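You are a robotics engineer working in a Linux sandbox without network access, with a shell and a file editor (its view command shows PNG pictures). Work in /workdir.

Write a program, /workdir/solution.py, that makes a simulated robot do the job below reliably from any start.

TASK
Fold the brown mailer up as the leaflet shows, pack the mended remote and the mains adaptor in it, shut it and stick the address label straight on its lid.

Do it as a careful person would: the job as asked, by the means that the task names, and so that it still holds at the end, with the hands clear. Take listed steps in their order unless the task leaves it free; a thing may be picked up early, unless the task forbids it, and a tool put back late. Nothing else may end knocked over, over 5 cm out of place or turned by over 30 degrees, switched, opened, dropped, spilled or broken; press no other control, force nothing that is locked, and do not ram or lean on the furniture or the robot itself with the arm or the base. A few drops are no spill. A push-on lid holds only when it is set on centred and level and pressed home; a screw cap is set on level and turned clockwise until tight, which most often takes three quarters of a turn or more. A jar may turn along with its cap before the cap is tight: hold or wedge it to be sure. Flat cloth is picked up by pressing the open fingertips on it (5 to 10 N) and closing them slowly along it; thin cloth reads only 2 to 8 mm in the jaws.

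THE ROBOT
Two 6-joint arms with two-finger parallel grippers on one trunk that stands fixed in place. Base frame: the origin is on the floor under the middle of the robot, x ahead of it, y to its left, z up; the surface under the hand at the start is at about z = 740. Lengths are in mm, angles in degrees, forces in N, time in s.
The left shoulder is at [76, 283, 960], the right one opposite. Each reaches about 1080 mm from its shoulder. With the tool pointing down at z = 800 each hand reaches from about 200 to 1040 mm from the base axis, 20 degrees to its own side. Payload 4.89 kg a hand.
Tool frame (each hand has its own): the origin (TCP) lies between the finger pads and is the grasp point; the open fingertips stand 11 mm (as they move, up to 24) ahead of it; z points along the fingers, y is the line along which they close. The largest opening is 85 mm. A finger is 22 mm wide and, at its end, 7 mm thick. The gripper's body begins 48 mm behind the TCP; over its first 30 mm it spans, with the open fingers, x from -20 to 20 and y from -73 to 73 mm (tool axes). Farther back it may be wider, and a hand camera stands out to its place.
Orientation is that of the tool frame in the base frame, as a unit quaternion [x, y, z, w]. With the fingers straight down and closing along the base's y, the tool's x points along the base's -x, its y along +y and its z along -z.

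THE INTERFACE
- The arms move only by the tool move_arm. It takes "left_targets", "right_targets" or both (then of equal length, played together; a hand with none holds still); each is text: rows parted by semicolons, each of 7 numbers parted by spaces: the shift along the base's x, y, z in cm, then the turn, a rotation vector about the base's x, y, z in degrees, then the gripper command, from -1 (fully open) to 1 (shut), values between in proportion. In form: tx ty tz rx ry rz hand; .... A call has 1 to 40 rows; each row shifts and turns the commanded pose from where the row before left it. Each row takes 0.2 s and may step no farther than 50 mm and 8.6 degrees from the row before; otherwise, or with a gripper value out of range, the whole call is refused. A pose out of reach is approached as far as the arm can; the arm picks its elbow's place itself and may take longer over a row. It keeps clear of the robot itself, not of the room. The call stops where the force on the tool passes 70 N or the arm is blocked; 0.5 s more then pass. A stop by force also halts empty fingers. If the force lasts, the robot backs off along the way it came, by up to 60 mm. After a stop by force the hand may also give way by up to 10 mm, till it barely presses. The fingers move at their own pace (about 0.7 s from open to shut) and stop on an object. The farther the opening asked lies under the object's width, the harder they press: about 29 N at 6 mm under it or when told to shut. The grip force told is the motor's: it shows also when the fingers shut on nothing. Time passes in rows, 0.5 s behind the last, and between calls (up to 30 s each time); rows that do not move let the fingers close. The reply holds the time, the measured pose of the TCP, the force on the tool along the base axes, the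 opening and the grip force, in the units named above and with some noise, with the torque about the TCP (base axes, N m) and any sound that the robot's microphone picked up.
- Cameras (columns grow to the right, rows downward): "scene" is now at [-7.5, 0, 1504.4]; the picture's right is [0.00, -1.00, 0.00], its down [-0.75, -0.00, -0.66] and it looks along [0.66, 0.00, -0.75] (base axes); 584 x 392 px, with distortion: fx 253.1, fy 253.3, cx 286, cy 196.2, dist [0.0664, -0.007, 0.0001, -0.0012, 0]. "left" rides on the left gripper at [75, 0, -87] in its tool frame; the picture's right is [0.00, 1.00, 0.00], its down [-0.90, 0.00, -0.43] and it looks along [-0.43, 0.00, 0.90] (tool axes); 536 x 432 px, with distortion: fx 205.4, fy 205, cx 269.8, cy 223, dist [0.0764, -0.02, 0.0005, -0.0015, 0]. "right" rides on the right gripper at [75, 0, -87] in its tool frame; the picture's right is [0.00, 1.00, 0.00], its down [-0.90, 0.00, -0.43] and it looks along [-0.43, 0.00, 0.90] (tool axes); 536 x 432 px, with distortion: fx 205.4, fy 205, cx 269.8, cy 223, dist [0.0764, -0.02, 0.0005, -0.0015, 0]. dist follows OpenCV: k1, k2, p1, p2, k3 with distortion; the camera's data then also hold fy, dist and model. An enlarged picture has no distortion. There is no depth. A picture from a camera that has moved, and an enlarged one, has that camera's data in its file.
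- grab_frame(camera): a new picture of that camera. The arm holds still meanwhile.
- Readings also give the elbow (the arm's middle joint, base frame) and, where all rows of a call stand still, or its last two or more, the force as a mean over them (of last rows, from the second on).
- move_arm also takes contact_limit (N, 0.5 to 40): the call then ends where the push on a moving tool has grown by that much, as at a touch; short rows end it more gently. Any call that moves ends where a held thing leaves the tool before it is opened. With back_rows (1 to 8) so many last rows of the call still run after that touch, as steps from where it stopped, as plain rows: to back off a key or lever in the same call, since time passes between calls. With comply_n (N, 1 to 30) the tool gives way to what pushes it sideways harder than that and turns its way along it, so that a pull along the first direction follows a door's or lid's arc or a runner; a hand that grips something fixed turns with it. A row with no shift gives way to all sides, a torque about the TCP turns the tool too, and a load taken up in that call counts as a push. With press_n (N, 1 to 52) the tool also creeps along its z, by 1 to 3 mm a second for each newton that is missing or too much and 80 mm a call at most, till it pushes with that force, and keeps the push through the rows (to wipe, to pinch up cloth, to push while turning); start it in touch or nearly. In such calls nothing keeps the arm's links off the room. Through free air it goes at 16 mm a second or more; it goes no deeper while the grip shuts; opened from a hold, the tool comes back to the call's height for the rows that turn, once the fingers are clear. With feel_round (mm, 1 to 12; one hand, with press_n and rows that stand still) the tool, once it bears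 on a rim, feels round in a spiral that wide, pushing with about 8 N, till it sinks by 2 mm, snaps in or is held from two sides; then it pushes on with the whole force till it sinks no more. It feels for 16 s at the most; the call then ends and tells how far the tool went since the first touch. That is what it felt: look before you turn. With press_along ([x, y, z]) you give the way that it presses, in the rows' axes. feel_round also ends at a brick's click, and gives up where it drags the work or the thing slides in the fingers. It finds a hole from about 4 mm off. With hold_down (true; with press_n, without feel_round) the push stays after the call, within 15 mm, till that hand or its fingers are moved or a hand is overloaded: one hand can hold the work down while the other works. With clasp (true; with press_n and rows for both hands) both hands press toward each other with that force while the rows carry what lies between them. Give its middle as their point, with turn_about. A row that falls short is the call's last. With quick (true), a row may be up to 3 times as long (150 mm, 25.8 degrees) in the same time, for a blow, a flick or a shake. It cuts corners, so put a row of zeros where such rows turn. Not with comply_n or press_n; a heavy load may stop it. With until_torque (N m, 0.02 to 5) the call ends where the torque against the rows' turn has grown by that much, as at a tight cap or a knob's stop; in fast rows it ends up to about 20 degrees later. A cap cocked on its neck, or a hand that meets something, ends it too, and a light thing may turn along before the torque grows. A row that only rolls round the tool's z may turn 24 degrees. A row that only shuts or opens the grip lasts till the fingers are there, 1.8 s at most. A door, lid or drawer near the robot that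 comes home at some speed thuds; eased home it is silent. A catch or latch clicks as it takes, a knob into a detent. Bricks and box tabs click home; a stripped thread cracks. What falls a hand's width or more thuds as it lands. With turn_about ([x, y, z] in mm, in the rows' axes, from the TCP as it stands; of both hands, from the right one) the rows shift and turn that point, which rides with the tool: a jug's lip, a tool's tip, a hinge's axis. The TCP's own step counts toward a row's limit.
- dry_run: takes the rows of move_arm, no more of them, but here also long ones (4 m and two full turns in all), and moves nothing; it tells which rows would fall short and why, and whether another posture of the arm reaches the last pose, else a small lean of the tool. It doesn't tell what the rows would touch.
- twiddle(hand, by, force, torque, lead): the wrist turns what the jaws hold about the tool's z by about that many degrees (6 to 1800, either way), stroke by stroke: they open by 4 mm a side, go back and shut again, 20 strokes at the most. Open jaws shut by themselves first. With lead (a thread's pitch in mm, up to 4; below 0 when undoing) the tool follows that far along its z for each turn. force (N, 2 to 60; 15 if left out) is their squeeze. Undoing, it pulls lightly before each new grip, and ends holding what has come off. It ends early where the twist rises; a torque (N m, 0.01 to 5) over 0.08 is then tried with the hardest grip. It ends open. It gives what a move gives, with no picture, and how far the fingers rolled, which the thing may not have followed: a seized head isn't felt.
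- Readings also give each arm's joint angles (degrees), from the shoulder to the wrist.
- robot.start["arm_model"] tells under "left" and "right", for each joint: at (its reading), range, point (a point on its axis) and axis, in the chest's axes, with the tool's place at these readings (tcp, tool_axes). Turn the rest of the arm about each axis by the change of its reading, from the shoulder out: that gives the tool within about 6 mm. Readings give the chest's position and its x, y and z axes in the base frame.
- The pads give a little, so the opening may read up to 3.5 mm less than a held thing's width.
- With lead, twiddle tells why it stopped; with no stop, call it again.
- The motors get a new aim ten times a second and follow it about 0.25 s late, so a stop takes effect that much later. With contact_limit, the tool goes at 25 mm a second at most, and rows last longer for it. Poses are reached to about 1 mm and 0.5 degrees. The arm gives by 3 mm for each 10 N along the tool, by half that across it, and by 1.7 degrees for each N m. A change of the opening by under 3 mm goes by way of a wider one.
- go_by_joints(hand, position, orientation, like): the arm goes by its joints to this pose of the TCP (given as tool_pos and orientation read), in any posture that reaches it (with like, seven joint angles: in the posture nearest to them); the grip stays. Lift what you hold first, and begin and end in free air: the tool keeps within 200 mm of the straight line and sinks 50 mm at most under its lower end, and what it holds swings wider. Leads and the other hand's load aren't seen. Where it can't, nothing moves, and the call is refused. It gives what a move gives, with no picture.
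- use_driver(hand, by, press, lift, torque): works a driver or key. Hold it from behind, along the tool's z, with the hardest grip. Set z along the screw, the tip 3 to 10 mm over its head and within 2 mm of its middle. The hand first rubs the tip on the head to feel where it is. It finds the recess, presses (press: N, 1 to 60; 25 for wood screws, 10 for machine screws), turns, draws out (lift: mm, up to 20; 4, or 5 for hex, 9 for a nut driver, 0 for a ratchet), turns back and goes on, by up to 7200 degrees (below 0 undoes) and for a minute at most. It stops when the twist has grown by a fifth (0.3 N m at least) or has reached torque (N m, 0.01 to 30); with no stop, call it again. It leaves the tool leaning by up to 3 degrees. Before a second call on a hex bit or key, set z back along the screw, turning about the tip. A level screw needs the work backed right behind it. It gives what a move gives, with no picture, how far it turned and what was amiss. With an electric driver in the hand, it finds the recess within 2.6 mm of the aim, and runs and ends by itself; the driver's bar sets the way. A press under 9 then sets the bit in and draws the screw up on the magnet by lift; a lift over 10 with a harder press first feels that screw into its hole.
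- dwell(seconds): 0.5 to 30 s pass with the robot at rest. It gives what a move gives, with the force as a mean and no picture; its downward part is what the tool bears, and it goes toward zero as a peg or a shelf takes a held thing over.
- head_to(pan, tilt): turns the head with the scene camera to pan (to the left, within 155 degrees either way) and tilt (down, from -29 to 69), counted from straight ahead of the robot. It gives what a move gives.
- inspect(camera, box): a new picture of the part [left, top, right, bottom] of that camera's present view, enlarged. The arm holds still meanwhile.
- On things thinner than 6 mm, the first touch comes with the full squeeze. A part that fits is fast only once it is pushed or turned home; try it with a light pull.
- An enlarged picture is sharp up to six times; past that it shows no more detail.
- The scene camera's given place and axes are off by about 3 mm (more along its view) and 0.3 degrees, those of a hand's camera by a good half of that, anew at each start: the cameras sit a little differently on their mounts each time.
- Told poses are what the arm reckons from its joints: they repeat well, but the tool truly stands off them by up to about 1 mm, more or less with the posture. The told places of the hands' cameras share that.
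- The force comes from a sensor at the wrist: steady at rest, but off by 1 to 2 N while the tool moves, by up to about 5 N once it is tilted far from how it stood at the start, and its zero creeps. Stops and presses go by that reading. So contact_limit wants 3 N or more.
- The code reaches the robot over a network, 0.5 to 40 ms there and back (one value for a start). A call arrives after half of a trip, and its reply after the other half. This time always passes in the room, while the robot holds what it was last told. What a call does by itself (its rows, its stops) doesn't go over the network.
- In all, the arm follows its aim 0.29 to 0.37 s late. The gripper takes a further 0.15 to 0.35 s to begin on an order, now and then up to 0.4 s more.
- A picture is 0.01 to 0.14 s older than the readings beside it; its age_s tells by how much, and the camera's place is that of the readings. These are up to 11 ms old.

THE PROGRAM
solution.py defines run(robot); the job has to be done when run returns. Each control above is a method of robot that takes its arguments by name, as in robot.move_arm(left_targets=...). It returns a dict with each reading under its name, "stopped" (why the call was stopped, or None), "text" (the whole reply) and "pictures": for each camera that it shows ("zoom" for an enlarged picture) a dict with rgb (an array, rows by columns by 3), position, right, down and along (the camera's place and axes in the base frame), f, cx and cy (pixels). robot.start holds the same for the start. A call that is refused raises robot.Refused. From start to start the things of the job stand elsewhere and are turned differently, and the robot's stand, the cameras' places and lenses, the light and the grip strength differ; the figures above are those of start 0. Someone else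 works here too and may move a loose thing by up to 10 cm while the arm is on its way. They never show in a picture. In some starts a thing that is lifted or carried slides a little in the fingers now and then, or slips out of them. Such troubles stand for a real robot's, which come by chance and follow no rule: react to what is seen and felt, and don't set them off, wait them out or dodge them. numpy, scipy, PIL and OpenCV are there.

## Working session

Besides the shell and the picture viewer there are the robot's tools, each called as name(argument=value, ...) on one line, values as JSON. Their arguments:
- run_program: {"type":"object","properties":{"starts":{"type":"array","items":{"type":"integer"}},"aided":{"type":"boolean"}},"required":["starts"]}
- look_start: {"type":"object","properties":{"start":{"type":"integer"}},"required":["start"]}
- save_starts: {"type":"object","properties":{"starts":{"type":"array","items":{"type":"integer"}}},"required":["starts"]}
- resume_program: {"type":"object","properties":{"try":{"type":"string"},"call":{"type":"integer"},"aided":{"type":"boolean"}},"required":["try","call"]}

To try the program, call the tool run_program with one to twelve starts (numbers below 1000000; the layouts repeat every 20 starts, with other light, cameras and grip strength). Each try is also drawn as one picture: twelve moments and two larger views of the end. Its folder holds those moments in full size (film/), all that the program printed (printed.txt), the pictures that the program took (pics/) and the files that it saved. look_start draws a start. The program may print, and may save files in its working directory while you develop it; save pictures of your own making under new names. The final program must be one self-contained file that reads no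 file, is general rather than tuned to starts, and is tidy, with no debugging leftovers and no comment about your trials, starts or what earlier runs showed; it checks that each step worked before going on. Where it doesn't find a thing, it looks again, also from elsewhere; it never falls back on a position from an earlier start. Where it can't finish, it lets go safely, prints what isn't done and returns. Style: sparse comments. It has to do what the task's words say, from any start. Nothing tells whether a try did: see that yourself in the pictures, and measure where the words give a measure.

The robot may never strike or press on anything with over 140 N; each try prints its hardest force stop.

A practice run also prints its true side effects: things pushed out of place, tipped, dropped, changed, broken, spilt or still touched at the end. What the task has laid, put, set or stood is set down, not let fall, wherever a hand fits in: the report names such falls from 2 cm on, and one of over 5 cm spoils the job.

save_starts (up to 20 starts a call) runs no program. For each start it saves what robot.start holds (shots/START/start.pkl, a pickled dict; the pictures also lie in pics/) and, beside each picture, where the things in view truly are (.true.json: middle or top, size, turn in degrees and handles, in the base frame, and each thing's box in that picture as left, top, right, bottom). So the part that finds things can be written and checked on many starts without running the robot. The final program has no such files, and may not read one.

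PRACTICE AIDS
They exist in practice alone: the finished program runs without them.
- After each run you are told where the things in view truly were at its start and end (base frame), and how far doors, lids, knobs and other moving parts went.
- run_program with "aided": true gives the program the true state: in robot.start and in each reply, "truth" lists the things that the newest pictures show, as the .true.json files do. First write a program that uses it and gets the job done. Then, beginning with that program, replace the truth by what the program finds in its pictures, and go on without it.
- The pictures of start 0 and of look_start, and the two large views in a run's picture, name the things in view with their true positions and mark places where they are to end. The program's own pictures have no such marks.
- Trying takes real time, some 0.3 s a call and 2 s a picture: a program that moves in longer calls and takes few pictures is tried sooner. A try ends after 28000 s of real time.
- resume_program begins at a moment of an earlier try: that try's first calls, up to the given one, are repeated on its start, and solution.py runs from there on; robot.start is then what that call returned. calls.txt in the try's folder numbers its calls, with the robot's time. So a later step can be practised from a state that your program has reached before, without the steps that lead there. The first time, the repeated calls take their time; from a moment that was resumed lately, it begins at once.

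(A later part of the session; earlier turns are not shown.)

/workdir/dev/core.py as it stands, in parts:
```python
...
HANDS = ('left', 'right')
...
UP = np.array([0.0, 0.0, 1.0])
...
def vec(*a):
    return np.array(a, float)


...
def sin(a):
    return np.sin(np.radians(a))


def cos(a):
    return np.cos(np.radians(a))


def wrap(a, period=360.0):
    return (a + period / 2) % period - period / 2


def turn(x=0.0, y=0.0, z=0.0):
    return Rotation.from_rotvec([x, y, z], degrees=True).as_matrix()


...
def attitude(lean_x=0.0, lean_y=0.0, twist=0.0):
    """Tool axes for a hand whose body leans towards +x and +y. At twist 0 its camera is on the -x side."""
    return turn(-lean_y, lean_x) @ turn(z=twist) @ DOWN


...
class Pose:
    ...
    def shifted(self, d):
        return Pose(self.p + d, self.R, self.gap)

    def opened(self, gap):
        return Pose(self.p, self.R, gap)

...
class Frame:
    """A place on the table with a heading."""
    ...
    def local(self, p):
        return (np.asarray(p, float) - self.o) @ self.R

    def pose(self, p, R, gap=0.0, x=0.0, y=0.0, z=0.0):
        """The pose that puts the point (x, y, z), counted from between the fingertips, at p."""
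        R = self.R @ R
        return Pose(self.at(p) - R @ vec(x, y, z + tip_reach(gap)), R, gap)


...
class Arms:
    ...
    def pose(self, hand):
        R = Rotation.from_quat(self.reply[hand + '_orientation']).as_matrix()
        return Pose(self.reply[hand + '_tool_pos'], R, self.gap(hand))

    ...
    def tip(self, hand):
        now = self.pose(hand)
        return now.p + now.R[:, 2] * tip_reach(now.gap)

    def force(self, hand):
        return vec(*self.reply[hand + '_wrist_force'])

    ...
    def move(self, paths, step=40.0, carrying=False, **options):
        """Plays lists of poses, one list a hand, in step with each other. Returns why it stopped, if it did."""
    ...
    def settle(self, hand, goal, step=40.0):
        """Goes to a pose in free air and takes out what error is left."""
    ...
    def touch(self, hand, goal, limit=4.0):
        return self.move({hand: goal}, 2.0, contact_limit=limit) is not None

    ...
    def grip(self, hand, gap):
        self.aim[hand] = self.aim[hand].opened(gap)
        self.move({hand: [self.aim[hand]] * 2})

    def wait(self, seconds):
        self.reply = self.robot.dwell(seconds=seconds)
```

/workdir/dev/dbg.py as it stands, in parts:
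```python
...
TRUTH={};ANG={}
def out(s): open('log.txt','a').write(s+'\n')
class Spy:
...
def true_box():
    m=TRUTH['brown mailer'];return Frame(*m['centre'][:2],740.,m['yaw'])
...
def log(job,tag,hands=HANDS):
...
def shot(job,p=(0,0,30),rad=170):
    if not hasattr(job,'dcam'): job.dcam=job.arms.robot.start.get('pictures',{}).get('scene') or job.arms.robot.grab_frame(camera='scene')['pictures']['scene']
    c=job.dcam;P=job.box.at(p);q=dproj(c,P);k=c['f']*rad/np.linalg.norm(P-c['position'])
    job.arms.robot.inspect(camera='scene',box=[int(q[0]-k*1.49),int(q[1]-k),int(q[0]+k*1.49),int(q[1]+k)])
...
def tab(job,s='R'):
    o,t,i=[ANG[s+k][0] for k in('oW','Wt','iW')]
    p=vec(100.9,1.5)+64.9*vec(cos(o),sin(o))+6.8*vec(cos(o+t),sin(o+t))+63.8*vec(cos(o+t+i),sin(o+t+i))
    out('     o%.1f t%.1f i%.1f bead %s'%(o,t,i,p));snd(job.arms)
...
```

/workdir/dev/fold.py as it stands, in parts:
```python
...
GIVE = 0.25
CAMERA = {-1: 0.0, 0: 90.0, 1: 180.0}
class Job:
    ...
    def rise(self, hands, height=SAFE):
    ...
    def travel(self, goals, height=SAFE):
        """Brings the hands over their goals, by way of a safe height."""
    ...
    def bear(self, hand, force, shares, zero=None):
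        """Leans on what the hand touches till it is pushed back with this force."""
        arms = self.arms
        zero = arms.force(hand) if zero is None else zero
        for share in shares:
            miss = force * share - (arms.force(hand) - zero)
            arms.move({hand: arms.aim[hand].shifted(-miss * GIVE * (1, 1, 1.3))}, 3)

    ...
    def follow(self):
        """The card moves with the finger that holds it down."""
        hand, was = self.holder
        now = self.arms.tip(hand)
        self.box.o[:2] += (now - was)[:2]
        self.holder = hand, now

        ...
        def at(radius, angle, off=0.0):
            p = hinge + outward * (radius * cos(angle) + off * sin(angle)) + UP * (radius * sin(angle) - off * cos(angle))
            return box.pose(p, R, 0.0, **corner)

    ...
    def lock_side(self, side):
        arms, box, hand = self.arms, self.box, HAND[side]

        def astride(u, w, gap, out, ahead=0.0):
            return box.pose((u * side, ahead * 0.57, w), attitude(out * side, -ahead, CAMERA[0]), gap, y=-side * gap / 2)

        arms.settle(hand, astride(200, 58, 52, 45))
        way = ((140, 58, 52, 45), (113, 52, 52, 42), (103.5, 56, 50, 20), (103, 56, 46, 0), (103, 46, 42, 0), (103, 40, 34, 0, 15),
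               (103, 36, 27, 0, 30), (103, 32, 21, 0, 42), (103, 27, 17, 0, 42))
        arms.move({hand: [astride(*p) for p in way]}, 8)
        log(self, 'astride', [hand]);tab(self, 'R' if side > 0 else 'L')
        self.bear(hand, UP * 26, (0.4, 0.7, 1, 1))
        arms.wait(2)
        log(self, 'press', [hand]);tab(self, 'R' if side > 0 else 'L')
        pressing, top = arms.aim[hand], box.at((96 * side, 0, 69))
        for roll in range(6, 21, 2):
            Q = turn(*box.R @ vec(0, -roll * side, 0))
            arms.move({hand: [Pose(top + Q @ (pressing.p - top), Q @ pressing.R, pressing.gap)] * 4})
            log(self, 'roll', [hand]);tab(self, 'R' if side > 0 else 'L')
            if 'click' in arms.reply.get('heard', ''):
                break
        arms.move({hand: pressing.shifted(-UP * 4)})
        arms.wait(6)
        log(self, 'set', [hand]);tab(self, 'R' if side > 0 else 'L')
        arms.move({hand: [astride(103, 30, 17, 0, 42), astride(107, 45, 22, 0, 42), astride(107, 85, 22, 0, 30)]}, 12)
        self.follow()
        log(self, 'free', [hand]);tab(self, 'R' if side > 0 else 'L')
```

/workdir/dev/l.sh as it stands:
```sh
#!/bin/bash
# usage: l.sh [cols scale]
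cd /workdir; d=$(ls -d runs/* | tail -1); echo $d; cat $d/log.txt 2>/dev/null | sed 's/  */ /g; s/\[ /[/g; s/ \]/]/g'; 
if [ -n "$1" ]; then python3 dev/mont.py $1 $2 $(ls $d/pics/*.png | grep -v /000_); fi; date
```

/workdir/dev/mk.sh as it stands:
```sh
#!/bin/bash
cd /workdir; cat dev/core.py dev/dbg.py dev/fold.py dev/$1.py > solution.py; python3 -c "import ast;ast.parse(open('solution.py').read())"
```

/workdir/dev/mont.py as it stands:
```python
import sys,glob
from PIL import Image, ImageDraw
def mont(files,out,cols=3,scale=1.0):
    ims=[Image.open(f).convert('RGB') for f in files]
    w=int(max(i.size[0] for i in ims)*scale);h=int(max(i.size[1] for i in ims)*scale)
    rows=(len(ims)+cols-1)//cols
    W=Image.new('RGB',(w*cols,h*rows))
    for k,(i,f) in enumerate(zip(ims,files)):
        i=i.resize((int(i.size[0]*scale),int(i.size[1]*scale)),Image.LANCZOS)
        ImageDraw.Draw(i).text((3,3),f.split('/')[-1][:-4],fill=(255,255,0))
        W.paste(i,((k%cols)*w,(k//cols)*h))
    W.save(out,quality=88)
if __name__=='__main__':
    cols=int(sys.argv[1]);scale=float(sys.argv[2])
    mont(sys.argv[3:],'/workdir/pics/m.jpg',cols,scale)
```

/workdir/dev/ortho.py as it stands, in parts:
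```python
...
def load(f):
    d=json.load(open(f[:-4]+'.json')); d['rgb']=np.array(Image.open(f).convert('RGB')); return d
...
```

resume_program(try="024_start0", call=147, aided=true)

```text
start 0: the program ran to its end; ended at 511 s after 101 calls; force stops 0; side effects: none; picture: runs/037_start0/film.png
truly, at the start (base frame, mm): brown mailer middle [606.0, 53.0, 741.0], turned -104.0 degrees; mended remote middle [622.0, 327.0, 748.0], turned -84.0 degrees; brown mailer inside top [610.0, 52.0, 743.0], turned -104.0 degrees; mains adaptor middle [760.0, 282.0, 751.0], turned -24.0 degrees; address label middle [665.0, -315.0, 815.0], turned -101.0 degrees; brown mailer right inner wall middle [556.0, -146.0, 741.0], turned to 0.0 degrees (shut 90.0, open 0.0); brown mailer right wall top middle [565.0, -111.0, 741.0], turned to 0.0 degrees (shut 90.0, open 0.0); brown mailer right outer wall middle [573.0, -77.0, 741.0], turned to -0.0 degrees (shut 90.0, open 0.0); brown mailer right back ear middle [663.0, -89.0, 741.0], turned to 0.0 degrees (shut 90.0, open 0.0); label feeder middle [701.0, -322.0, 777.0], turned -101.0 degrees; brown mailer right front ear middle [488.0, -45.0, 741.0], turned to -0.0 degrees (shut 90.0, open 0.0); brown mailer right lid wing middle [755.0, -101.0, 741.0], turned to 0.0 degrees (shut 90.0, open 0.0); brown mailer left front ear middle [548.0, 195.0, 741.0], turned to -0.0 degrees (shut 90.0, open 0.0); brown mailer left inner wall middle [655.0, 252.0, 741.0], turned to 0.0 degrees (shut 90.0, open 0.0); brown mailer back wall middle [695.0, 31.0, 741.0], turned to -0.0 degrees (shut 90.0, open 0.0); brown mailer left wall top middle [647.0, 217.0, 741.0], turned to 0.0 degrees (shut 90.0, open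 0.0)
truly, at the end (base frame, mm): brown mailer middle [586.0, 41.0, 741.0], turned -101.0 degrees; mended remote middle [622.0, 327.0, 748.0], turned -84.0 degrees; brown mailer inside top [590.0, 40.0, 743.0], turned -101.0 degrees; mains adaptor middle [760.0, 282.0, 751.0], turned -24.0 degrees; address label middle [665.0, -315.0, 815.0], turned -101.0 degrees; brown mailer left wall top middle [613.0, 179.0, 796.0], turned to 43.9 degrees (shut 90.0, open 0.0); brown mailer left inner wall middle [607.0, 148.0, 806.0], turned to 71.7 degrees (shut 90.0, open 0.0); brown mailer right wall top middle [567.0, -55.0, 807.0], turned to 88.2 degrees (shut 90.0, open 0.0); label feeder middle [701.0, -322.0, 777.0], turned -101.0 degrees; brown mailer left outer wall middle [610.0, 160.0, 767.0], turned to 51.6 degrees (shut 90.0, open 0.0); brown mailer right lid wing middle [674.0, -67.0, 853.0], turned to 90.1 degrees (shut 90.0, open 0.0); brown mailer left lid wing middle [708.0, 107.0, 853.0], turned to 93.3 degrees (shut 90.0, open 0.0); brown mailer right outer wall middle [567.0, -58.0, 774.0], turned to 89.5 degrees (shut 90.0, open 0.0); brown mailer right back ear middle [602.0, -62.0, 775.0], turned to 89.5 degrees (shut 90.0, open 0.0); brown mailer right front ear middle [532.0, -48.0, 775.0], turned to 89.5 degrees (shut 90.0, open 0.0); brown mailer right inner wall middle [568.0, -51.0, 775.0], turned to 91.1 degrees (shut 90.0, open 0.0)
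truly, parts that move: brown mailer right inner wall turns from 90 (shut) to 0 (open) degrees: 0 at the start, 0 to 109.2 on the way, 91.1 at the end; brown mailer right wall top turns from 90 (shut) to 0 (open) degrees: 0 at the start, 0 to 89.4 on the way, 88.2 at the end; brown mailer right outer wall turns from 90 (shut) to 0 (open) degrees: -0 at the start, -0 to 90.6 on the way, 89.5 at the end; brown mailer right back ear turns from 90 (shut) to 0 (open) degrees: 0 at the start, 0 to 91.9 on the way, 89.5 at the end; brown mailer right front ear turns from 90 (shut) to 0 (open) degrees: -0 at the start, -0 to 92.1 on the way, 89.5 at the end; brown mailer right lid wing turns from 90 (shut) to 0 (open) degrees: 0 at the start, 0 to 90.2 on the way, 90.1 at the end; brown mailer left front ear turns from 90 (shut) to 0 (open) degrees: -0 at the start, -9.9 to 150.1 on the way, 86.8 at the end; brown mailer left inner wall turns from 90 (shut) to 0 (open) degrees: 0 at the start, 0 to 126.9 on the way, 71.7 at the end
```

```bash
cd /workdir; dev/l.sh 2 1
```

```text
runs/037_start0
 travel 0 enough 25
table #3 t302 r[254.6 0.5 0.8] F[1 0 1] box[0. 0.]+0/0 LLidw=94 LbE=-18 LfE=-10 Lid=-61 RLidw=90 RbE=88 RfE=88 bW=81 fW=85
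edge #5 t304 r[246.6 -0.2 0.6] F[6 -1 4] box[0. 0.]+0/0 
edge #6 t304 r[246.6 -0.2 0.7] F[10 0 4] box[0. 0.]+0/0 
up #7 t308 l[-30.3 0.7 6.1] F[-1 0 25] r[231.3 -0.2 43.6] F[9 -1 5] box[-0.3 -0.]+0/0 RWt=15 RiW=26
side #11 t319 r[72.1 0.9 77.7] F[1 -1 6] box[-1.1 -0.2]+0/0 RWt=47 RbE=90 RiW=38 RoW=90
free #12 t322 r[216.2 1. 86.6] F[1 -1 1] box[0.1 -0.3]+0/0 RWt=21 RbE=89 RiW=17 RoW=44
astride #15 t333 r[93.4 24.6 28.2] F[2 0 2] g17.7 box[-0.1 0.7]+0/0 RWt=65 RiW=104 RoW=90
 o89.6 t65.4 i104.2 bead [83.2 6.6]
press #20 t340 r[94. 23.3 22.1] F[6 0 27] g20.0 box[-0.1 0.7]+0/0 RWt=72 RbE=90 RiW=101 bW=83
 o89.8 t72.0 i101.3 bead [87. 5.2]
 !STOP #21 stopped in row 1 (right hand): the held thing left the tool; the commanded pose is now the measured one
roll #22 t343 r[95.6 24. 22.6] F[-4 4 28] g19.6 box[-0.1 0.7]+0/0 RWt=71 RbE=92 RfE=92
 o90.6 t70.6 i102.4 bead [86.7 5.2]
roll #23 t344 r[96.4 23.9 22.9] F[-9 4 26] g20.5 box[-0.1 0.7]+0/0 RiW=103
 o90.6 t70.4 i102.9 bead [87. 5.2]
roll #24 t346 r[98.4 23.7 23.1] F[-10 4 28] g20.5 box[0.1 -0.3]+0/0 RWt=69 RiW=106
 o90.5 t69.0 i106.5 bead [89.5 5.1]
roll #25 t347 r[100.5 23.4 23.4] F[-9 3 26] g19.6 box[0.1 -0.3]+0/0 RfE=90 RiW=109
 o90.2 t69.1 i109.2 bead [92.6 5.]
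 !#26 heard: click, click
roll #26 t348 r[102.3 23.7 22.3] F[-11 5 23] g19.6 box[1.1 -0.1]+0/0 RWt=80 RbE=90 RiW=100
 o90.0 t80.0 i100.4 bead [94.6 3.8]
 SOUND heard: click, click
set #28 t357 r[94.2 22.9 20.4] F[3 0 34] g17.2 box[1.1 -0.1]+0/0 RWt=89 RiW=91 bW=84
 o90.2 t89.4 i90.7 bead [94.2 2.6]
free #29 t359 r[94.8 16.8 84.4] F[1 0 -1] g22.1 box[-0.1 -0.3]+0/0 
 o89.5 t88.5 i90.9 bead [93.4 2.8]
 travel 0 enough 25
hold #39 t374 r[30.1 1.3 6.7] F[4 -4 27] box[0.1 -0.1]+0/0 
 travel 0 enough 25
ear #42 t380 l[-141.5 -68.4 33.8] F[-1 -1 0] g2.8 box[0.1 -0.1]+0/0 LfE=-8
ear50 #43 t384 l[-126.4 -28. 37.3] F[0 0 0] g3.2 box[-0.1 0.9]+0/0 LfE=50
ear100 #44 t386 l[-89.7 -17.7 38.5] F[-1 0 0] g3.2 box[-0.1 0.9]+0/0 LfE=100
ear130 #45 t388 l[-68.7 -27.7 37.7] F[-3 2 1] g2.8 box[-0.1 0.9]+0/0 LfE=130
ear150 #46 t390 l[-58.6 -39.4 36.6] F[-1 1 -2] g2.8 box[-0.1 0.9]+0/0 LfE=150
free #50 t403 l[-99.5 -22.4 89.6] F[0 0 0] g23.9 box[0.2 0.5]+0/0 LfE=88
 travel 0 enough 25
ear #54 t412 l[-142. 67.9 35.2] F[0 3 1] g3.2 box[0.2 0.5]+0/0 LbE=-8
ear50 #55 t415 l[-126.4 27.5 38.6] F[-2 1 -1] g2.8 box[0.2 0.5]+0/0 LbE=50
ear100 #56 t417 l[-89.8 17.8 39.3] F[-4 1 -1] g3.2 box[0.2 0.5]+0/0 LbE=100
ear130 #57 t419 l[-68.8 27.8 38.6] F[-4 0 0] g2.8 box[0.2 0.5]+0/0 LbE=130
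ear150 #58 t422 l[-58.8 39.6 37.7] F[-4 2 -1] g2.8 near-5 box[0.2 0.5]+0/0 LbE=150
free #62 t435 l[-98.5 21.3 90.9] F[0 0 1] g23.9 box[0.3 0.3]+0/0 LbE=88
 travel 0 enough 25
table #66 t442 l[-253.5 -0.6 0.4] F[-1 0 0] box[0.3 0.3]+0/0 
edge #68 t444 l[-246.5 0.6 0.2] F[-4 -1 5] box[0.3 0.3]+0/0 
edge #69 t445 l[-246.5 0.6 0.2] F[-6 -2 6] box[0.3 0.3]+0/0 
edge #70 t446 l[-246.6 0.6 0.3] F[-8 -3 5] box[0.3 0.3]+0/0 
up #71 t449 l[-231.9 0.4 42.2] F[-9 0 5] r[30.4 1.4 6.8] F[3 -2 25] box[0.6 0.1]+0/0 LWt=15 LiW=25
side #75 t460 l[-71.9 -0.4 75.4] F[-2 0 3] box[1.5 0.3]+0/0 LWt=13 LiW=91 LoW=80
free #76 t462 l[-216.3 -0.6 85.8] F[-2 0 0] box[0.4 0.]+0/0 LWt=1 LiW=44 LoW=37
astride #78 t473 l[-93.6 23.7 28.6] F[-1 0 1] g20.5 box[0.2 1.]-1/0 LWt=40 LbE=90 LfE=90 LiW=126 LoW=90
 o90.2 t39.9 i126.5 bead [81.5 9.5]
press #83 t479 l[-93.3 23. 23.8] F[-2 -1 26] g17.9 box[0.2 1.]-1/0 LWt=45 LiW=124
 o90.4 t44.8 i124.5 bead [84.2 8.4]
roll #84 t481 l[-97.8 22.8 23.4] F[4 1 22] g18.4 box[0.2 1.]-1/0 LWt=53 LiW=122
 o90.4 t53.1 i121.9 bead [89.9 6.8]
roll #85 t482 l[-99.4 22.7 23.1] F[5 2 22] g18.4 box[0.2 1.]-1/0 LWt=57
 o90.4 t56.6 i120.6 bead [92.1 6.4]
roll #86 t483 l[-100.8 22.8 23.] F[5 2 20] g18.4 box[0.2 1.]-1/0 LWt=60 LiW=119
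 o90.4 t59.7 i119.3 bead [93.9 6.]
roll #87 t485 l[-101.4 22.9 22.8] F[6 2 20] g18.9 box[0.2 1.]-1/0 LWt=64 LiW=116
 o90.2 t63.5 i116.3 bead [94.6 5.6]
roll #88 t487 l[-101.8 23. 22.9] F[10 0 19] g20.0 box[-0.8 0.8]-1/0 LWt=69 LiW=111
 o90.3 t68.8 i111.2 bead [94.5 5.]
roll #89 t488 l[-102.4 22.7 22.8] F[12 2 14] g20.5 box[-0.8 0.8]+0/0 LWt=73 LiW=107
 o90.4 t72.9 i107.3 bead [94.6 4.6]
roll #90 t490 l[-103.3 22. 22.6] F[13 1 15] g21.6 box[-1.7 0.6]+0/0 LWt=76 LiW=105
 o90.4 t75.5 i104.8 bead [94.6 4.3]
roll #91 t492 l[-104. 21.5 22.8] F[16 -3 20] g22.8 box[-2.9 1.4]+0/0 
 o90.4 t76.5 i103.8 bead [94.6 4.1]
 !STOP #92 stopped in row 3 (left hand): the held thing left the tool; the commanded pose is now the measured one
set #94 t501 l[-95.1 22.8 21.5] F[-6 1 27] g19.6 box[-1.7 0.6]+0/0 LiW=93
 o90.0 t76.7 i92.6 bead [82.4 5.3]
free #95 t503 l[-93.5 17.4 83.7] F[-2 0 -1] g22.1 box[0.2 -0.1]+0/0 LWt=44 LfE=87 LiW=72 LoW=52
 o51.8 t43.9 i71.7 bead [78.1 73.2]
end #97 t506 l[-93.3 17.6 148.7] F[-1 1 0] g22.1 r[32.3 -1.5 149.9] F[1 -1 -1] box[1.4 -0.9]+0/0 
 travel 0 enough 25
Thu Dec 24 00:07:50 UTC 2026
```

```bash
cd /workdir; python3 - <<'E'
s=open('dev/fold.py').read()
i=s.index("        self.bear(hand, UP * 26, (0.4")
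s=s[:i]+'''        zero, start, top = arms.force(hand), arms.aim[hand], box.at((96 * side, 0, 69))

        def rolled(angle, depth):
            Q = turn(*box.R @ vec(0, -angle * side, 0))
            return Pose(top + Q @ (start.p - top) - box.R @ vec(min(angle, 6) / 3 * side, 0, depth), Q @ start.R, start.gap)

        depth, clicked = 5.0, False
        for angle, newtons in [(0, 20), (3, 32), (6, 40), (6, 40)] + [(a, 40) for a in range(8, 25, 2)]:
            arms.move({hand: [rolled(angle, depth)] * 4})
            log(self, 'roll%d' % angle, [hand]);tab(self, 'R' if side > 0 else 'L')
            depth += (newtons - (arms.force(hand) - zero)[2]) * GIVE
            clicked = 'click' in arms.reply.get('heard', '')
            if clicked:
                break
        arms.move({hand: [rolled(angle - 2, depth)] * 6 + [rolled(4, depth)]})
        arms.wait(6)
        log(self, 'set', [hand]);tab(self, 'R' if side > 0 else 'L')
        arms.move({hand: [astride(103, 30, 17, 0, 42), astride(107, 45, 22, 0, 42), astride(107, 85, 22, 0, 30)]}, 12)
        self.follow()
        log(self, 'free', [hand]);tab(self, 'R' if side > 0 else 'L')
'''
open('dev/fold.py','w').write(s)
E
cat > dev/e9.py <<'E'
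def run(robot):
    job=Job(Spy(robot));a=job.arms;job.box=b=true_box()
    a.aim['left'].gap=0;a.aim['right'].gap=0
    job.holder='right',a.tip('right')
    try:
        job.lock_side(-1)
    except Trouble as e: out(str(e))
    job.rise(HANDS,150);log(job,'end')
    job.travel({'right':job.box.pose((300,0,150),attitude(0,0,90)),'left':job.box.pose((-300,0,150),attitude(0,0,90))});shot(job,(0,40,30),150)
E
dev/mk.sh e9
```

```text
(no output)
```

resume_program(try="037_start0", call=223, aided=true)

```text
start 0: the program ran to its end; ended at 508 s after 22 calls; force stops 0; side effects: none; picture: runs/038_start0/film.png
truly, at the start (base frame, mm): brown mailer middle [606.0, 53.0, 741.0], turned -104.0 degrees; mended remote middle [622.0, 327.0, 748.0], turned -84.0 degrees; brown mailer inside top [610.0, 52.0, 743.0], turned -104.0 degrees; mains adaptor middle [760.0, 282.0, 751.0], turned -24.0 degrees; address label middle [665.0, -315.0, 815.0], turned -101.0 degrees; brown mailer right inner wall middle [556.0, -146.0, 741.0], turned to 0.0 degrees (shut 90.0, open 0.0); brown mailer right wall top middle [565.0, -111.0, 741.0], turned to 0.0 degrees (shut 90.0, open 0.0); brown mailer right outer wall middle [573.0, -77.0, 741.0], turned to -0.0 degrees (shut 90.0, open 0.0); brown mailer right back ear middle [663.0, -89.0, 741.0], turned to 0.0 degrees (shut 90.0, open 0.0); label feeder middle [701.0, -322.0, 777.0], turned -101.0 degrees; brown mailer right front ear middle [488.0, -45.0, 741.0], turned to -0.0 degrees (shut 90.0, open 0.0); brown mailer right lid wing middle [755.0, -101.0, 741.0], turned to 0.0 degrees (shut 90.0, open 0.0); brown mailer left front ear middle [548.0, 195.0, 741.0], turned to -0.0 degrees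 (shut 90.0, open 0.0); brown mailer left inner wall middle [655.0, 252.0, 741.0], turned to 0.0 degrees (shut 90.0, open 0.0); brown mailer back wall middle [695.0, 31.0, 741.0], turned to -0.0 degrees (shut 90.0, open 0.0); brown mailer left wall top middle [647.0, 217.0, 741.0], turned to 0.0 degrees (shut 90.0, open 0.0)
truly, at the end (base frame, mm): brown mailer middle [586.0, 40.0, 741.0], turned -101.0 degrees; mended remote middle [622.0, 327.0, 748.0], turned -84.0 degrees; brown mailer inside top [590.0, 39.0, 743.0], turned -101.0 degrees; mains adaptor middle [760.0, 282.0, 751.0], turned -24.0 degrees; address label middle [665.0, -315.0, 815.0], turned -101.0 degrees; brown mailer right wall top middle [567.0, -56.0, 807.0], turned to 88.2 degrees (shut 90.0, open 0.0); brown mailer left wall top middle [606.0, 136.0, 806.0], turned to 93.0 degrees (shut 90.0, open 0.0); label feeder middle [701.0, -322.0, 777.0], turned -101.0 degrees; brown mailer right lid wing middle [674.0, -69.0, 853.0], turned to 90.1 degrees (shut 90.0, open 0.0); brown mailer left lid wing middle [709.0, 105.0, 852.0], turned to 93.3 degrees (shut 90.0, open 0.0); brown mailer left outer wall middle [606.0, 139.0, 774.0], turned to 89.5 degrees (shut 90.0, open 0.0); brown mailer right outer wall middle [567.0, -59.0, 774.0], turned to 89.5 degrees (shut 90.0, open 0.0); brown mailer left front ear middle [571.0, 143.0, 775.0], turned to 89.5 degrees (shut 90.0, open 0.0); brown mailer right back ear middle [602.0, -63.0, 775.0], turned to 89.5 degrees (shut 90.0, open 0.0); brown mailer right front ear middle [532.0, -49.0, 775.0], turned to 89.5 degrees (shut 90.0, open 0.0); brown mailer left back ear middle [640.0, 129.0, 775.0], turned to 89.5 degrees (shut 90.0, open 0.0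)
truly, parts that move: brown mailer right inner wall turns from 90 (shut) to 0 (open) degrees: 0 at the start, 0 to 109.2 on the way, 91.1 at the end; brown mailer right wall top turns from 90 (shut) to 0 (open) degrees: 0 at the start, 0 to 89.4 on the way, 88.2 at the end; brown mailer right outer wall turns from 90 (shut) to 0 (open) degrees: -0 at the start, -0 to 90.6 on the way, 89.5 at the end; brown mailer right back ear turns from 90 (shut) to 0 (open) degrees: 0 at the start, 0 to 91.9 on the way, 89.5 at the end; brown mailer right front ear turns from 90 (shut) to 0 (open) degrees: -0 at the start, -0 to 92.1 on the way, 89.5 at the end; brown mailer right lid wing turns from 90 (shut) to 0 (open) degrees: 0 at the start, 0 to 90.2 on the way, 90.1 at the end; brown mailer left front ear turns from 90 (shut) to 0 (open) degrees: -0 at the start, -9.9 to 150.1 on the way, 89.5 at the end; brown mailer left inner wall turns from 90 (shut) to 0 (open) degrees: 0 at the start, 0 to 127.6 on the way, 86.4 at the end
```

```bash
cd /workdir; dev/l.sh 2 1
```

```text
runs/038_start0
astride #2 t473 l[-93.4 23.5 29.7] F[0 -2 4] g17.9 box[-0.2 1.]-1/0 LWt=39 LbE=90 LfE=90 LiW=128 Lid=-60 LoW=90 RWt=88 RbE=90 RfE=90 RiW=91 RoW=90 bW=85 fW=85
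 o90.4 t39.4 i127.6 bead [82.2 9.4]
roll0 #3 t474 l[-93.6 23.9 26.2] F[0 0 8] g17.9 box[-0.2 1.]-1/0 LWt=42
 o90.4 t42.0 i126.4 bead [83.5 8.8]
roll3 #4 t476 l[-95.2 23.7 24.7] F[-2 -1 17] g17.9 box[-0.2 1.]-1/0 LWt=47 LiW=124
 o90.4 t47.3 i124.1 bead [86.3 7.8]
roll6 #5 t477 l[-97.1 23.2 23.2] F[-6 -1 24] g18.4 box[-0.2 1.]-1/0 LWt=55 LiW=120
 o90.4 t54.9 i119.7 bead [89.3 6.7]
roll6 #6 t479 l[-97.4 22.9 22.3] F[-5 -1 36] g18.9 box[-0.2 1.]-1/0 LWt=61 LiW=114
 o90.4 t60.6 i114.5 bead [89.5 6.1]
roll8 #7 t480 l[-98.9 22.7 21.9] F[-4 -1 36] g19.1 box[-0.2 1.]-1/0 LWt=66 LiW=111
 o90.4 t66.4 i111.1 bead [91.9 5.3]
roll10 #8 t482 l[-99.3 22.8 21.5] F[-5 -5 44] g19.6 box[-0.2 1.]-1/0 LWt=69 LiW=109
 o90.4 t68.8 i109.1 bead [92.2 5.]
roll12 #9 t483 l[-99.6 22.8 21.7] F[-3 -3 43] g20.0 box[-0.2 1.]-1/0 
 o90.5 t68.9 i109.2 bead [92.4 5.]
roll14 #10 t485 l[-99.9 22.7 21.6] F[-3 2 38] g20.0 box[-0.2 1.]-1/0 
 o90.5 t68.8 i109.4 bead [92.5 5.]
roll16 #11 t486 l[-100.4 22.5 21.5] F[-2 1 43] g20.7 box[-0.2 1.]+0/0 
 o90.5 t68.8 i109.7 bead [92.9 5.]
 !#12 heard: click, click
roll18 #12 t488 l[-101.8 22.4 20.3] F[-2 4 39] g23.2 box[-0.2 1.]+0/0 LWt=81 LiW=99
 o90.4 t81.4 i99.0 bead [94.6 3.6]
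 SOUND heard: click, click
 !STOP #13 stopped in row 8 (left hand): the held thing left the tool; the commanded pose is now the measured one
set #15 t498 l[-97. 23.6 19.1] F[-6 5 49] g17.7 box[-0.2 1.]+0/0 LWt=94 LiW=86
 o90.4 t93.9 i86.1 bead [94.1 2.1]
free #16 t500 l[-95.6 17.1 84.4] F[-1 1 0] g22.1 box[0.6 0.6]+0/0 
 o89.5 t93.0 i86.4 bead [93.4 2.3]
end #18 t503 l[-95.9 17.4 149.1] F[-2 0 0] g22.1 r[30.6 -1. 150.1] F[1 -1 -1] box[0.8 -0.4]+0/0 LLidw=93 RLidw=90
 travel 0 enough 25
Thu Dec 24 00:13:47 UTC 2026
```

```bash
cd /workdir
tail -6 runs/038_start0/calls.txt; mkdir -p bak; cp dev/*.py bak/
```

```text
240 501.7 s move_arm
241 503.1 s move_arm
242 503.9 s move_arm
243 508.1 s move_arm
244 508.1 s grab_frame
245 508.1 s inspect
```

View /workdir/pics/m.jpg

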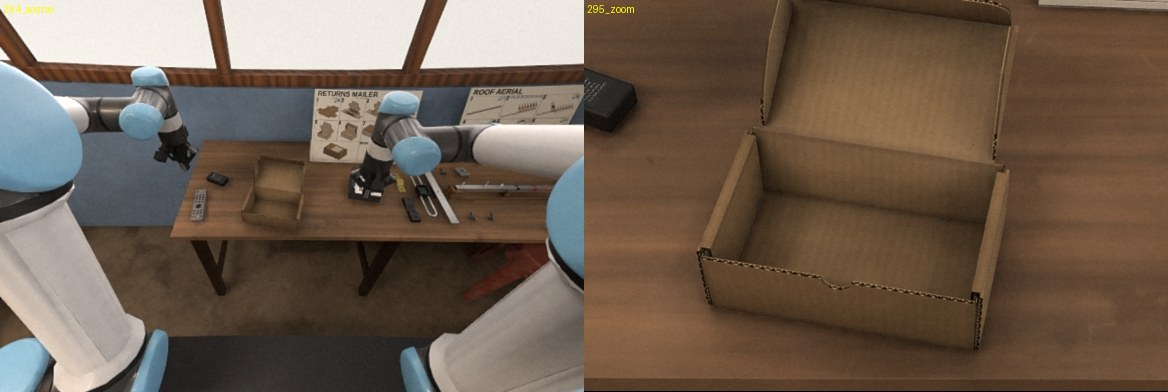

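```bash
cd /workdir; python3 - <<'E'
import json
for t in json.load(open('shots/0/pics/000_scene.true.json')) if isinstance(json.load(open('shots/0/pics/000_scene.true.json')),list) else json.load(open('shots/0/pics/000_scene.true.json')).get('things'):
    if not t['name'].startswith('brown mailer ') or 'inside' in t['name']: print(t)
E
ls shots/0/pics
```

```text
{'name': 'brown mailer', 'centre': [606.0, 53.0, 741.0], 'size': [201.0, 118.0, 3.0], 'yaw': -104.0, 'tilt': 0, 'foot_top_z': [740.0, 743.0], 'box': [241, 194, 299, 228]}
{'name': 'mended remote', 'centre': [622.0, 327.0, 748.0], 'size': [42.0, 152.0, 16.0], 'yaw': -84.0, 'tilt': 0, 'foot_top_z': [740.0, 756.0], 'box': [191, 189, 207, 222]}
{'name': 'brown mailer inside', 'top': [610.0, 52.0, 743.0], 'size': [157.0, 91.0], 'yaw': -104.0}
{'name': 'mains adaptor', 'centre': [760.0, 282.0, 751.0], 'size': [44.0, 84.0, 23.0], 'yaw': -24.0, 'tilt': 0, 'foot_top_z': [740.0, 763.0], 'box': [206, 172, 229, 187]}
{'name': 'address label', 'centre': [665.0, -315.0, 815.0], 'size': [92.0, 92.0, 0.0], 'yaw': -101.0, 'tilt': 0, 'foot_top_z': [814.0, 816.0], 'box': [355, 176, 381, 196]}
{'name': 'label feeder', 'centre': [701.0, -322.0, 777.0], 'size': [120.0, 118.0, 75.0], 'yaw': -101.0, 'tilt': 0, 'foot_top_z': [740.0, 815.0], 'box': [348, 168, 384, 203]}
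000_left.json
000_left.png
000_left.true.json
000_right.json
000_right.png
000_right.true.json
000_scene.json
000_scene.png
000_scene.true.json
```

```bash
cd /workdir; cat > dev/pack.py <<'E'

    def pick(self, hand, thing, width, height):
        arms = self.arms
        twist = wrap(thing.yaw + 90, 180) - thing.yaw
        grasp = thing.pose((0, 0, height), attitude(0, 0, twist), width)
        self.travel({hand: grasp.opened(74)}, 110)
        arms.settle(hand, grasp.opened(74), 25)
        arms.grip(hand, 0)
        log(self, 'grasp', [hand])
        arms.aim[hand].gap = 0
        arms.move({hand: arms.aim[hand].shifted(UP * 100)}, 20, carrying=True)

    def put_in(self, hand, width, height, v, lean, floor):
        arms, box = self.arms, self.box
        R = attitude(0, -lean, CAMERA[-1 if hand == 'left' else 1])
        place = box.pose((0, v, floor + width / 2 * sin(lean)), R, width, z=height)
        self.travel({hand: place.opened(0)}, 110)
        arms.move({hand: place.opened(0).shifted(UP * 6)}, 15, carrying=True)
        arms.touch(hand, place.opened(0).shifted(-UP * 1))
        log(self, 'down', [hand])
        arms.grip(hand, width + 9)
        log(self, 'open', [hand])
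        arms.move({hand: arms.aim[hand].shifted(-arms.aim[hand].R[:, 2] * 85)}, 12)
        log(self, 'out', [hand])

    def raise_lid(self):
        arms, box = self.arms, self.box
        hinge = vec(89.3, 64.7, 66.3)

        def on_wing(lid, gap=0.0):
            return box.pose(hinge + turn(x=lid) @ vec(0, 68, 20), attitude(0, 45 - lid, CAMERA[0]), gap)

        self.travel({'right': on_wing(25, 40)}, 190)
        arms.settle('right', on_wing(25, 40), 20)
        arms.grip('right', 0)
        log(self, 'pinch', ['right'])
        for a, b in ((25, 60), (60, 90), (90, 105)):
            arms.move({'right': [on_wing(x) for x in np.linspace(a, b, 6)]}, 10)
            log(self, 'lid%d' % b, ['right'])
        arms.wait(3)
        arms.move({'right': on_wing(95)})
        arms.grip('right', 30)
        arms.move({'right': arms.aim['right'].shifted(-arms.aim['right'].R[:, 2] * 60)})
        log(self, 'free', ['right'])

    def shut_lid(self):
        arms, box = self.arms, self.box
        R = attitude(0, 0, CAMERA[0])

        def upon(angle):
            normal = vec(0, sin(angle), -cos(angle))
            stand = 1.5 + 11 * abs(normal @ R[:, 0])
            return box.pose(vec(0, 64.7, 66.3) + vec(0, cos(angle), sin(angle)) * 95 + normal * stand, R)

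        R = attitude(0, 0, CAMERA[1])
        def upon(angle):
            normal = vec(0, sin(angle), -cos(angle))
            stand = 1.5 + 6 * abs(normal @ R[:, 1])
            return box.pose(vec(0, 64.7, 66.3) + vec(0, cos(angle), sin(angle)) * 95 + normal * stand, R)
        self.travel({'right': upon(60)}, 230)
        arms.move({'right': upon(60)})
        for a, b in ((60, 100), (100, 130), (130, 145), (145, 155), (155, 165), (165, 175), (175, 180), (180, 183)):
            arms.move({'right': [upon(x) for x in np.linspace(a, b, 6)]}, 10)
            log(self, 'lid%d' % b, ['right'])
        arms.wait(7)
        log(self, 'wait', ['right'])
        arms.move({'right': arms.aim['right'].shifted(UP * 100)}, 10)
        log(self, 'free', ['right'])
E
cat > dev/mk.sh <<'E'
#!/bin/bash
cd /workdir; cat dev/core.py dev/dbg.py dev/fold.py dev/pack.py dev/$1.py > solution.py; python3 -c "import ast;ast.parse(open('solution.py').read())"
E
cat >> dev/dbg.py <<'E'
def thing(n):
    t=TRUTH[n];return Frame(*t['centre'][:2],740.,t['yaw'])
def items(job):
    out('    '+' '.join('%s %s yaw%.0f tilt%s'%(n[-7:],job.box.local(TRUTH[n]['centre']),wrap(TRUTH[n]['yaw']-job.box.yaw,180),TRUTH[n]['tilt']) for n in('mended remote','mains adaptor','address label') if n in TRUTH))
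E
cat > dev/e9.py <<'E'
def run(robot):
    job=Job(Spy(robot));a=job.arms
    shot0=a.robot.grab_frame(camera='scene');job.box=b=true_box()
    a.aim['left'].gap=0;a.aim['right'].gap=0
    try:
        job.pick('left',thing('mended remote'),42,5);job.put_in('left',42,5,27,17,3);items(job)
        job.pick('left',thing('mains adaptor'),44,12);job.put_in('left',44,12,-19,-4,9);items(job)
        job.travel({'left':job.box.pose((-300,0,150),attitude(0,0,90))});shot(job,(0,40,30),150)
        job.raise_lid();job.shut_lid()
    except Trouble as e: out(str(e))
    job.rise(HANDS,150);log(job,'end')
    job.travel({'right':job.box.pose((300,0,150),attitude(0,0,90))});shot(job,(0,40,30),150);log(job,'end');items(job)
E
dev/mk.sh e9
```

```text
(no output)
```

resume_program(try="038_start0", call=243, aided=true)

```text
start 0: the program ran to its end; ended at 613 s after 54 calls; force stops 0; side effects: none; picture: runs/039_start0/film.png
truly, at the start (base frame, mm): brown mailer middle [606.0, 53.0, 741.0], turned -104.0 degrees; mended remote middle [622.0, 327.0, 748.0], turned -84.0 degrees; brown mailer inside top [610.0, 52.0, 743.0], turned -104.0 degrees; mains adaptor middle [760.0, 282.0, 751.0], turned -24.0 degrees; address label middle [665.0, -315.0, 815.0], turned -101.0 degrees; brown mailer right inner wall middle [556.0, -146.0, 741.0], turned to 0.0 degrees (shut 90.0, open 0.0); brown mailer right wall top middle [565.0, -111.0, 741.0], turned to 0.0 degrees (shut 90.0, open 0.0); brown mailer right outer wall middle [573.0, -77.0, 741.0], turned to -0.0 degrees (shut 90.0, open 0.0); brown mailer right back ear middle [663.0, -89.0, 741.0], turned to 0.0 degrees (shut 90.0, open 0.0); label feeder middle [701.0, -322.0, 777.0],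 turned -101.0 degrees; brown mailer right front ear middle [488.0, -45.0, 741.0], turned to -0.0 degrees (shut 90.0, open 0.0); brown mailer right lid wing middle [755.0, -101.0, 741.0], turned to 0.0 degrees (shut 90.0, open 0.0); brown mailer left front ear middle [548.0, 195.0, 741.0], turned to -0.0 degrees (shut 90.0, open 0.0); brown mailer left inner wall middle [655.0, 252.0, 741.0], turned to 0.0 degrees (shut 90.0, open 0.0); brown mailer back wall middle [695.0, 31.0, 741.0], turned to -0.0 degrees (shut 90.0, open 0.0); brown mailer left wall top middle [647.0, 217.0, 741.0], turned to 0.0 degrees (shut 90.0, open 0.0)
truly, at the end (base frame, mm): brown mailer middle [583.0, 40.0, 741.0], turned -101.0 degrees; mended remote middle [608.0, 36.0, 751.0], turned 169.0 degrees; mains adaptor middle [562.0, 53.0, 754.0], turned 173.0 degrees; address label middle [665.0, -315.0, 815.0], turned -101.0 degrees; brown mailer right lid wing middle [567.0, -48.0, 821.0], turned to 89.9 degrees (shut 90.0, open 0.0); brown mailer right wall top middle [564.0, -55.0, 807.0], turned to 88.2 degrees (shut 90.0, open 0.0); brown mailer left wall top middle [602.0, 136.0, 806.0], turned to 92.9 degrees (shut 90.0, open 0.0); brown mailer left lid wing middle [602.0, 126.0, 821.0], turned to 93.6 degrees (shut 90.0, open 0.0); label feeder middle [701.0, -322.0, 777.0], turned -101.0 degrees; brown mailer right outer wall middle [563.0, -59.0, 774.0], turned to 89.5 degrees (shut 90.0, open 0.0); brown mailer left outer wall middle [603.0, 140.0, 774.0], turned to 89.6 degrees (shut 90.0, open 0.0); brown mailer right back ear middle [598.0, -62.0, 774.0], turned to 89.5 degrees (shut 90.0, open 0.0); brown mailer right inner wall middle [564.0, -52.0, 775.0], turned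 to 91.2 degrees (shut 90.0, open 0.0); brown mailer left front ear middle [568.0, 143.0, 775.0], turned to 89.5 degrees (shut 90.0, open 0.0); brown mailer right front ear middle [529.0, -48.0, 775.0], turned to 89.5 degrees (shut 90.0, open 0.0); brown mailer left inner wall middle [602.0, 133.0, 774.0], turned to 86.5 degrees (shut 90.0, open 0.0)
truly, parts that move: brown mailer right inner wall turns from 90 (shut) to 0 (open) degrees: 0 at the start, 0 to 91.2 on the way, 91.2 at the end; brown mailer right wall top turns from 90 (shut) to 0 (open) degrees: 0 at the start, 0 to 88.3 on the way, 88.2 at the end; brown mailer right outer wall turns from 90 (shut) to 0 (open) degrees: -0 at the start, -0 to 89.5 on the way, 89.5 at the end; brown mailer right back ear turns from 90 (shut) to 0 (open) degrees: 0 at the start, 0 to 89.5 on the way, 89.5 at the end; brown mailer right front ear turns from 90 (shut) to 0 (open) degrees: -0 at the start, -0 to 89.5 on the way, 89.5 at the end; brown mailer right lid wing turns from 90 (shut) to 0 (open) degrees: 0 at the start, 0 to 90.4 on the way, 89.9 at the end; brown mailer left front ear turns from 90 (shut) to 0 (open) degrees: -0 at the start, -0 to 90.9 on the way, 89.5 at the end; brown mailer left inner wall turns from 90 (shut) to 0 (open) degrees: 0 at the start, 0 to 127.6 on the way, 86.5 at the end
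```

```bash
cd /workdir; dev/l.sh 2 1
```

```text
runs/039_start0
 travel 0 enough 25
grasp #5 t514 l[-288. -20. 4.4] F[-1 1 1] g42.1 box[0. 0.]+0/0 LLidw=93 LWt=93 LfE=90 LiW=86 LoW=90 RLidw=90 RWt=88 RbE=90 RfE=90 RiW=91 RoW=90
 travel 0 enough 25
down #10 t524 l[0.8 26.4 13.8] F[-1 0 1] g42.1 box[0. 0.]+0/0 Lid=-60 T=99 bW=85 fW=85
open #11 t525 l[0.7 25.7 15.4] F[-1 0 0] g51.3 box[0. 0.]+0/0 
out #12 t527 l[0.2 0.1 96.2] F[-1 1 0] g51.3 box[0. 0.]+0/0 
 remote [1.9 26.9 11.] yaw-90 tilt0 adaptor [-270.8 124.6 11.] yaw77 tilt0 s label [333.4 145.3 75.] yaw0 tilt0
 travel 0 enough 25
grasp #17 t539 l[-270.7 124.9 12.4] F[-1 1 1] g43.9 box[0. 0.]+0/0 
 travel 0 enough 25
down #21 t549 l[0.3 -17.9 20.8] F[0 1 0] g43.9 box[10. 0.9]-3/0 
open #22 t550 l[0.3 -17.8 22.5] F[0 1 0] g53.1 box[10. 0.9]-3/0 
out #23 t552 l[-0. -12.9 107.1] F[-1 0 0] g53.1 box[10. 0.9]-3/0 
 remote [11.9 27.8 11.] yaw87 tilt0 adaptor [1.7 -19. 14.] yaw-90 tilt0 s label [333.4 145.3 75.] yaw0 tilt0
 travel 0 enough 25
 travel 0 enough 25
pinch #31 t563 r[89.4 117.4 111.9] F[1 1 2] g3.2 box[1.9 -4.7]+1/0 Lid=-70 T=96
lid60 #32 t566 r[89.5 81.6 136.4] F[0 1 1] g3.2 box[-0.4 -3.1]+0/0 Lid=-35
lid90 #33 t567 r[89.2 45.3 137.5] F[1 2 4] g2.8 box[0.2 -1.]+0/0 Lid=-5
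lid105 #34 t569 r[89.2 27.4 130.1] F[3 1 5] g2.8 box[0. 0.]+0/0 Lid=10
free #38 t576 r[89.2 -7.3 171.3] F[3 1 -1] g29.9 box[0. 0.]+0/0 Lid=-7
 travel 0 enough 25
lid100 #42 t586 r[0.2 56.3 161.9] F[0 1 0] box[0. 0.]+0/1 Lid=15
lid130 #43 t588 r[0.9 9. 143.8] F[0 1 0] box[0.4 -2.]+0/0 Lid=42
lid145 #44 t590 r[0. -9.3 126.4] F[0 1 1] box[0.6 -2.9]+0/0 Lid=56
lid155 #45 t592 r[0.6 -19. 111.7] F[0 1 2] box[0.6 -2.9]+0/0 Lid=66
lid165 #46 t594 r[0.8 -25.7 95.] F[1 0 2] box[0.6 -2.9]+0/0 Lid=77
lid175 #47 t596 r[0.6 -29.1 78.] F[0 1 2] box[0.6 -2.9]+0/0 Lid=87
lid180 #48 t597 r[0.6 -30.2 69.2] F[1 -1 2] box[0.6 -2.9]+0/0 Lid=93 T=92 bW=87
lid183 #49 t599 r[0.4 -30. 64.7] F[0 0 2] box[0.6 -2.9]+0/0 Lid=96 T=90
wait #50 t607 r[0.4 -30.1 64.6] F[0 0 1] box[0.6 -2.9]+0/0 
free #51 t609 r[1.1 -30.1 164.2] F[0 0 0] box[0.6 -2.9]+0/0 Lid=57 T=95
end #51 t609 l[-299.8 -0.9 170.] F[-1 0 1] r[1.1 -30.1 164.2] F[0 0 0] box[0.6 -2.9]+0/0 
 travel 0 enough 25
end #54 t613 l[-299.9 -1. 170.1] F[-1 0 1] r[299.3 0.2 169.6] F[0 1 -1] box[0.6 -2.9]+0/0 
 remote [-0.3 22.4 11.] yaw-90 tilt0 adaptor [-8.2 -26. 14.] yaw-86 tilt0 s label [333.4 145.3 75.] yaw0 tilt0
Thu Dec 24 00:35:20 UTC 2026
```

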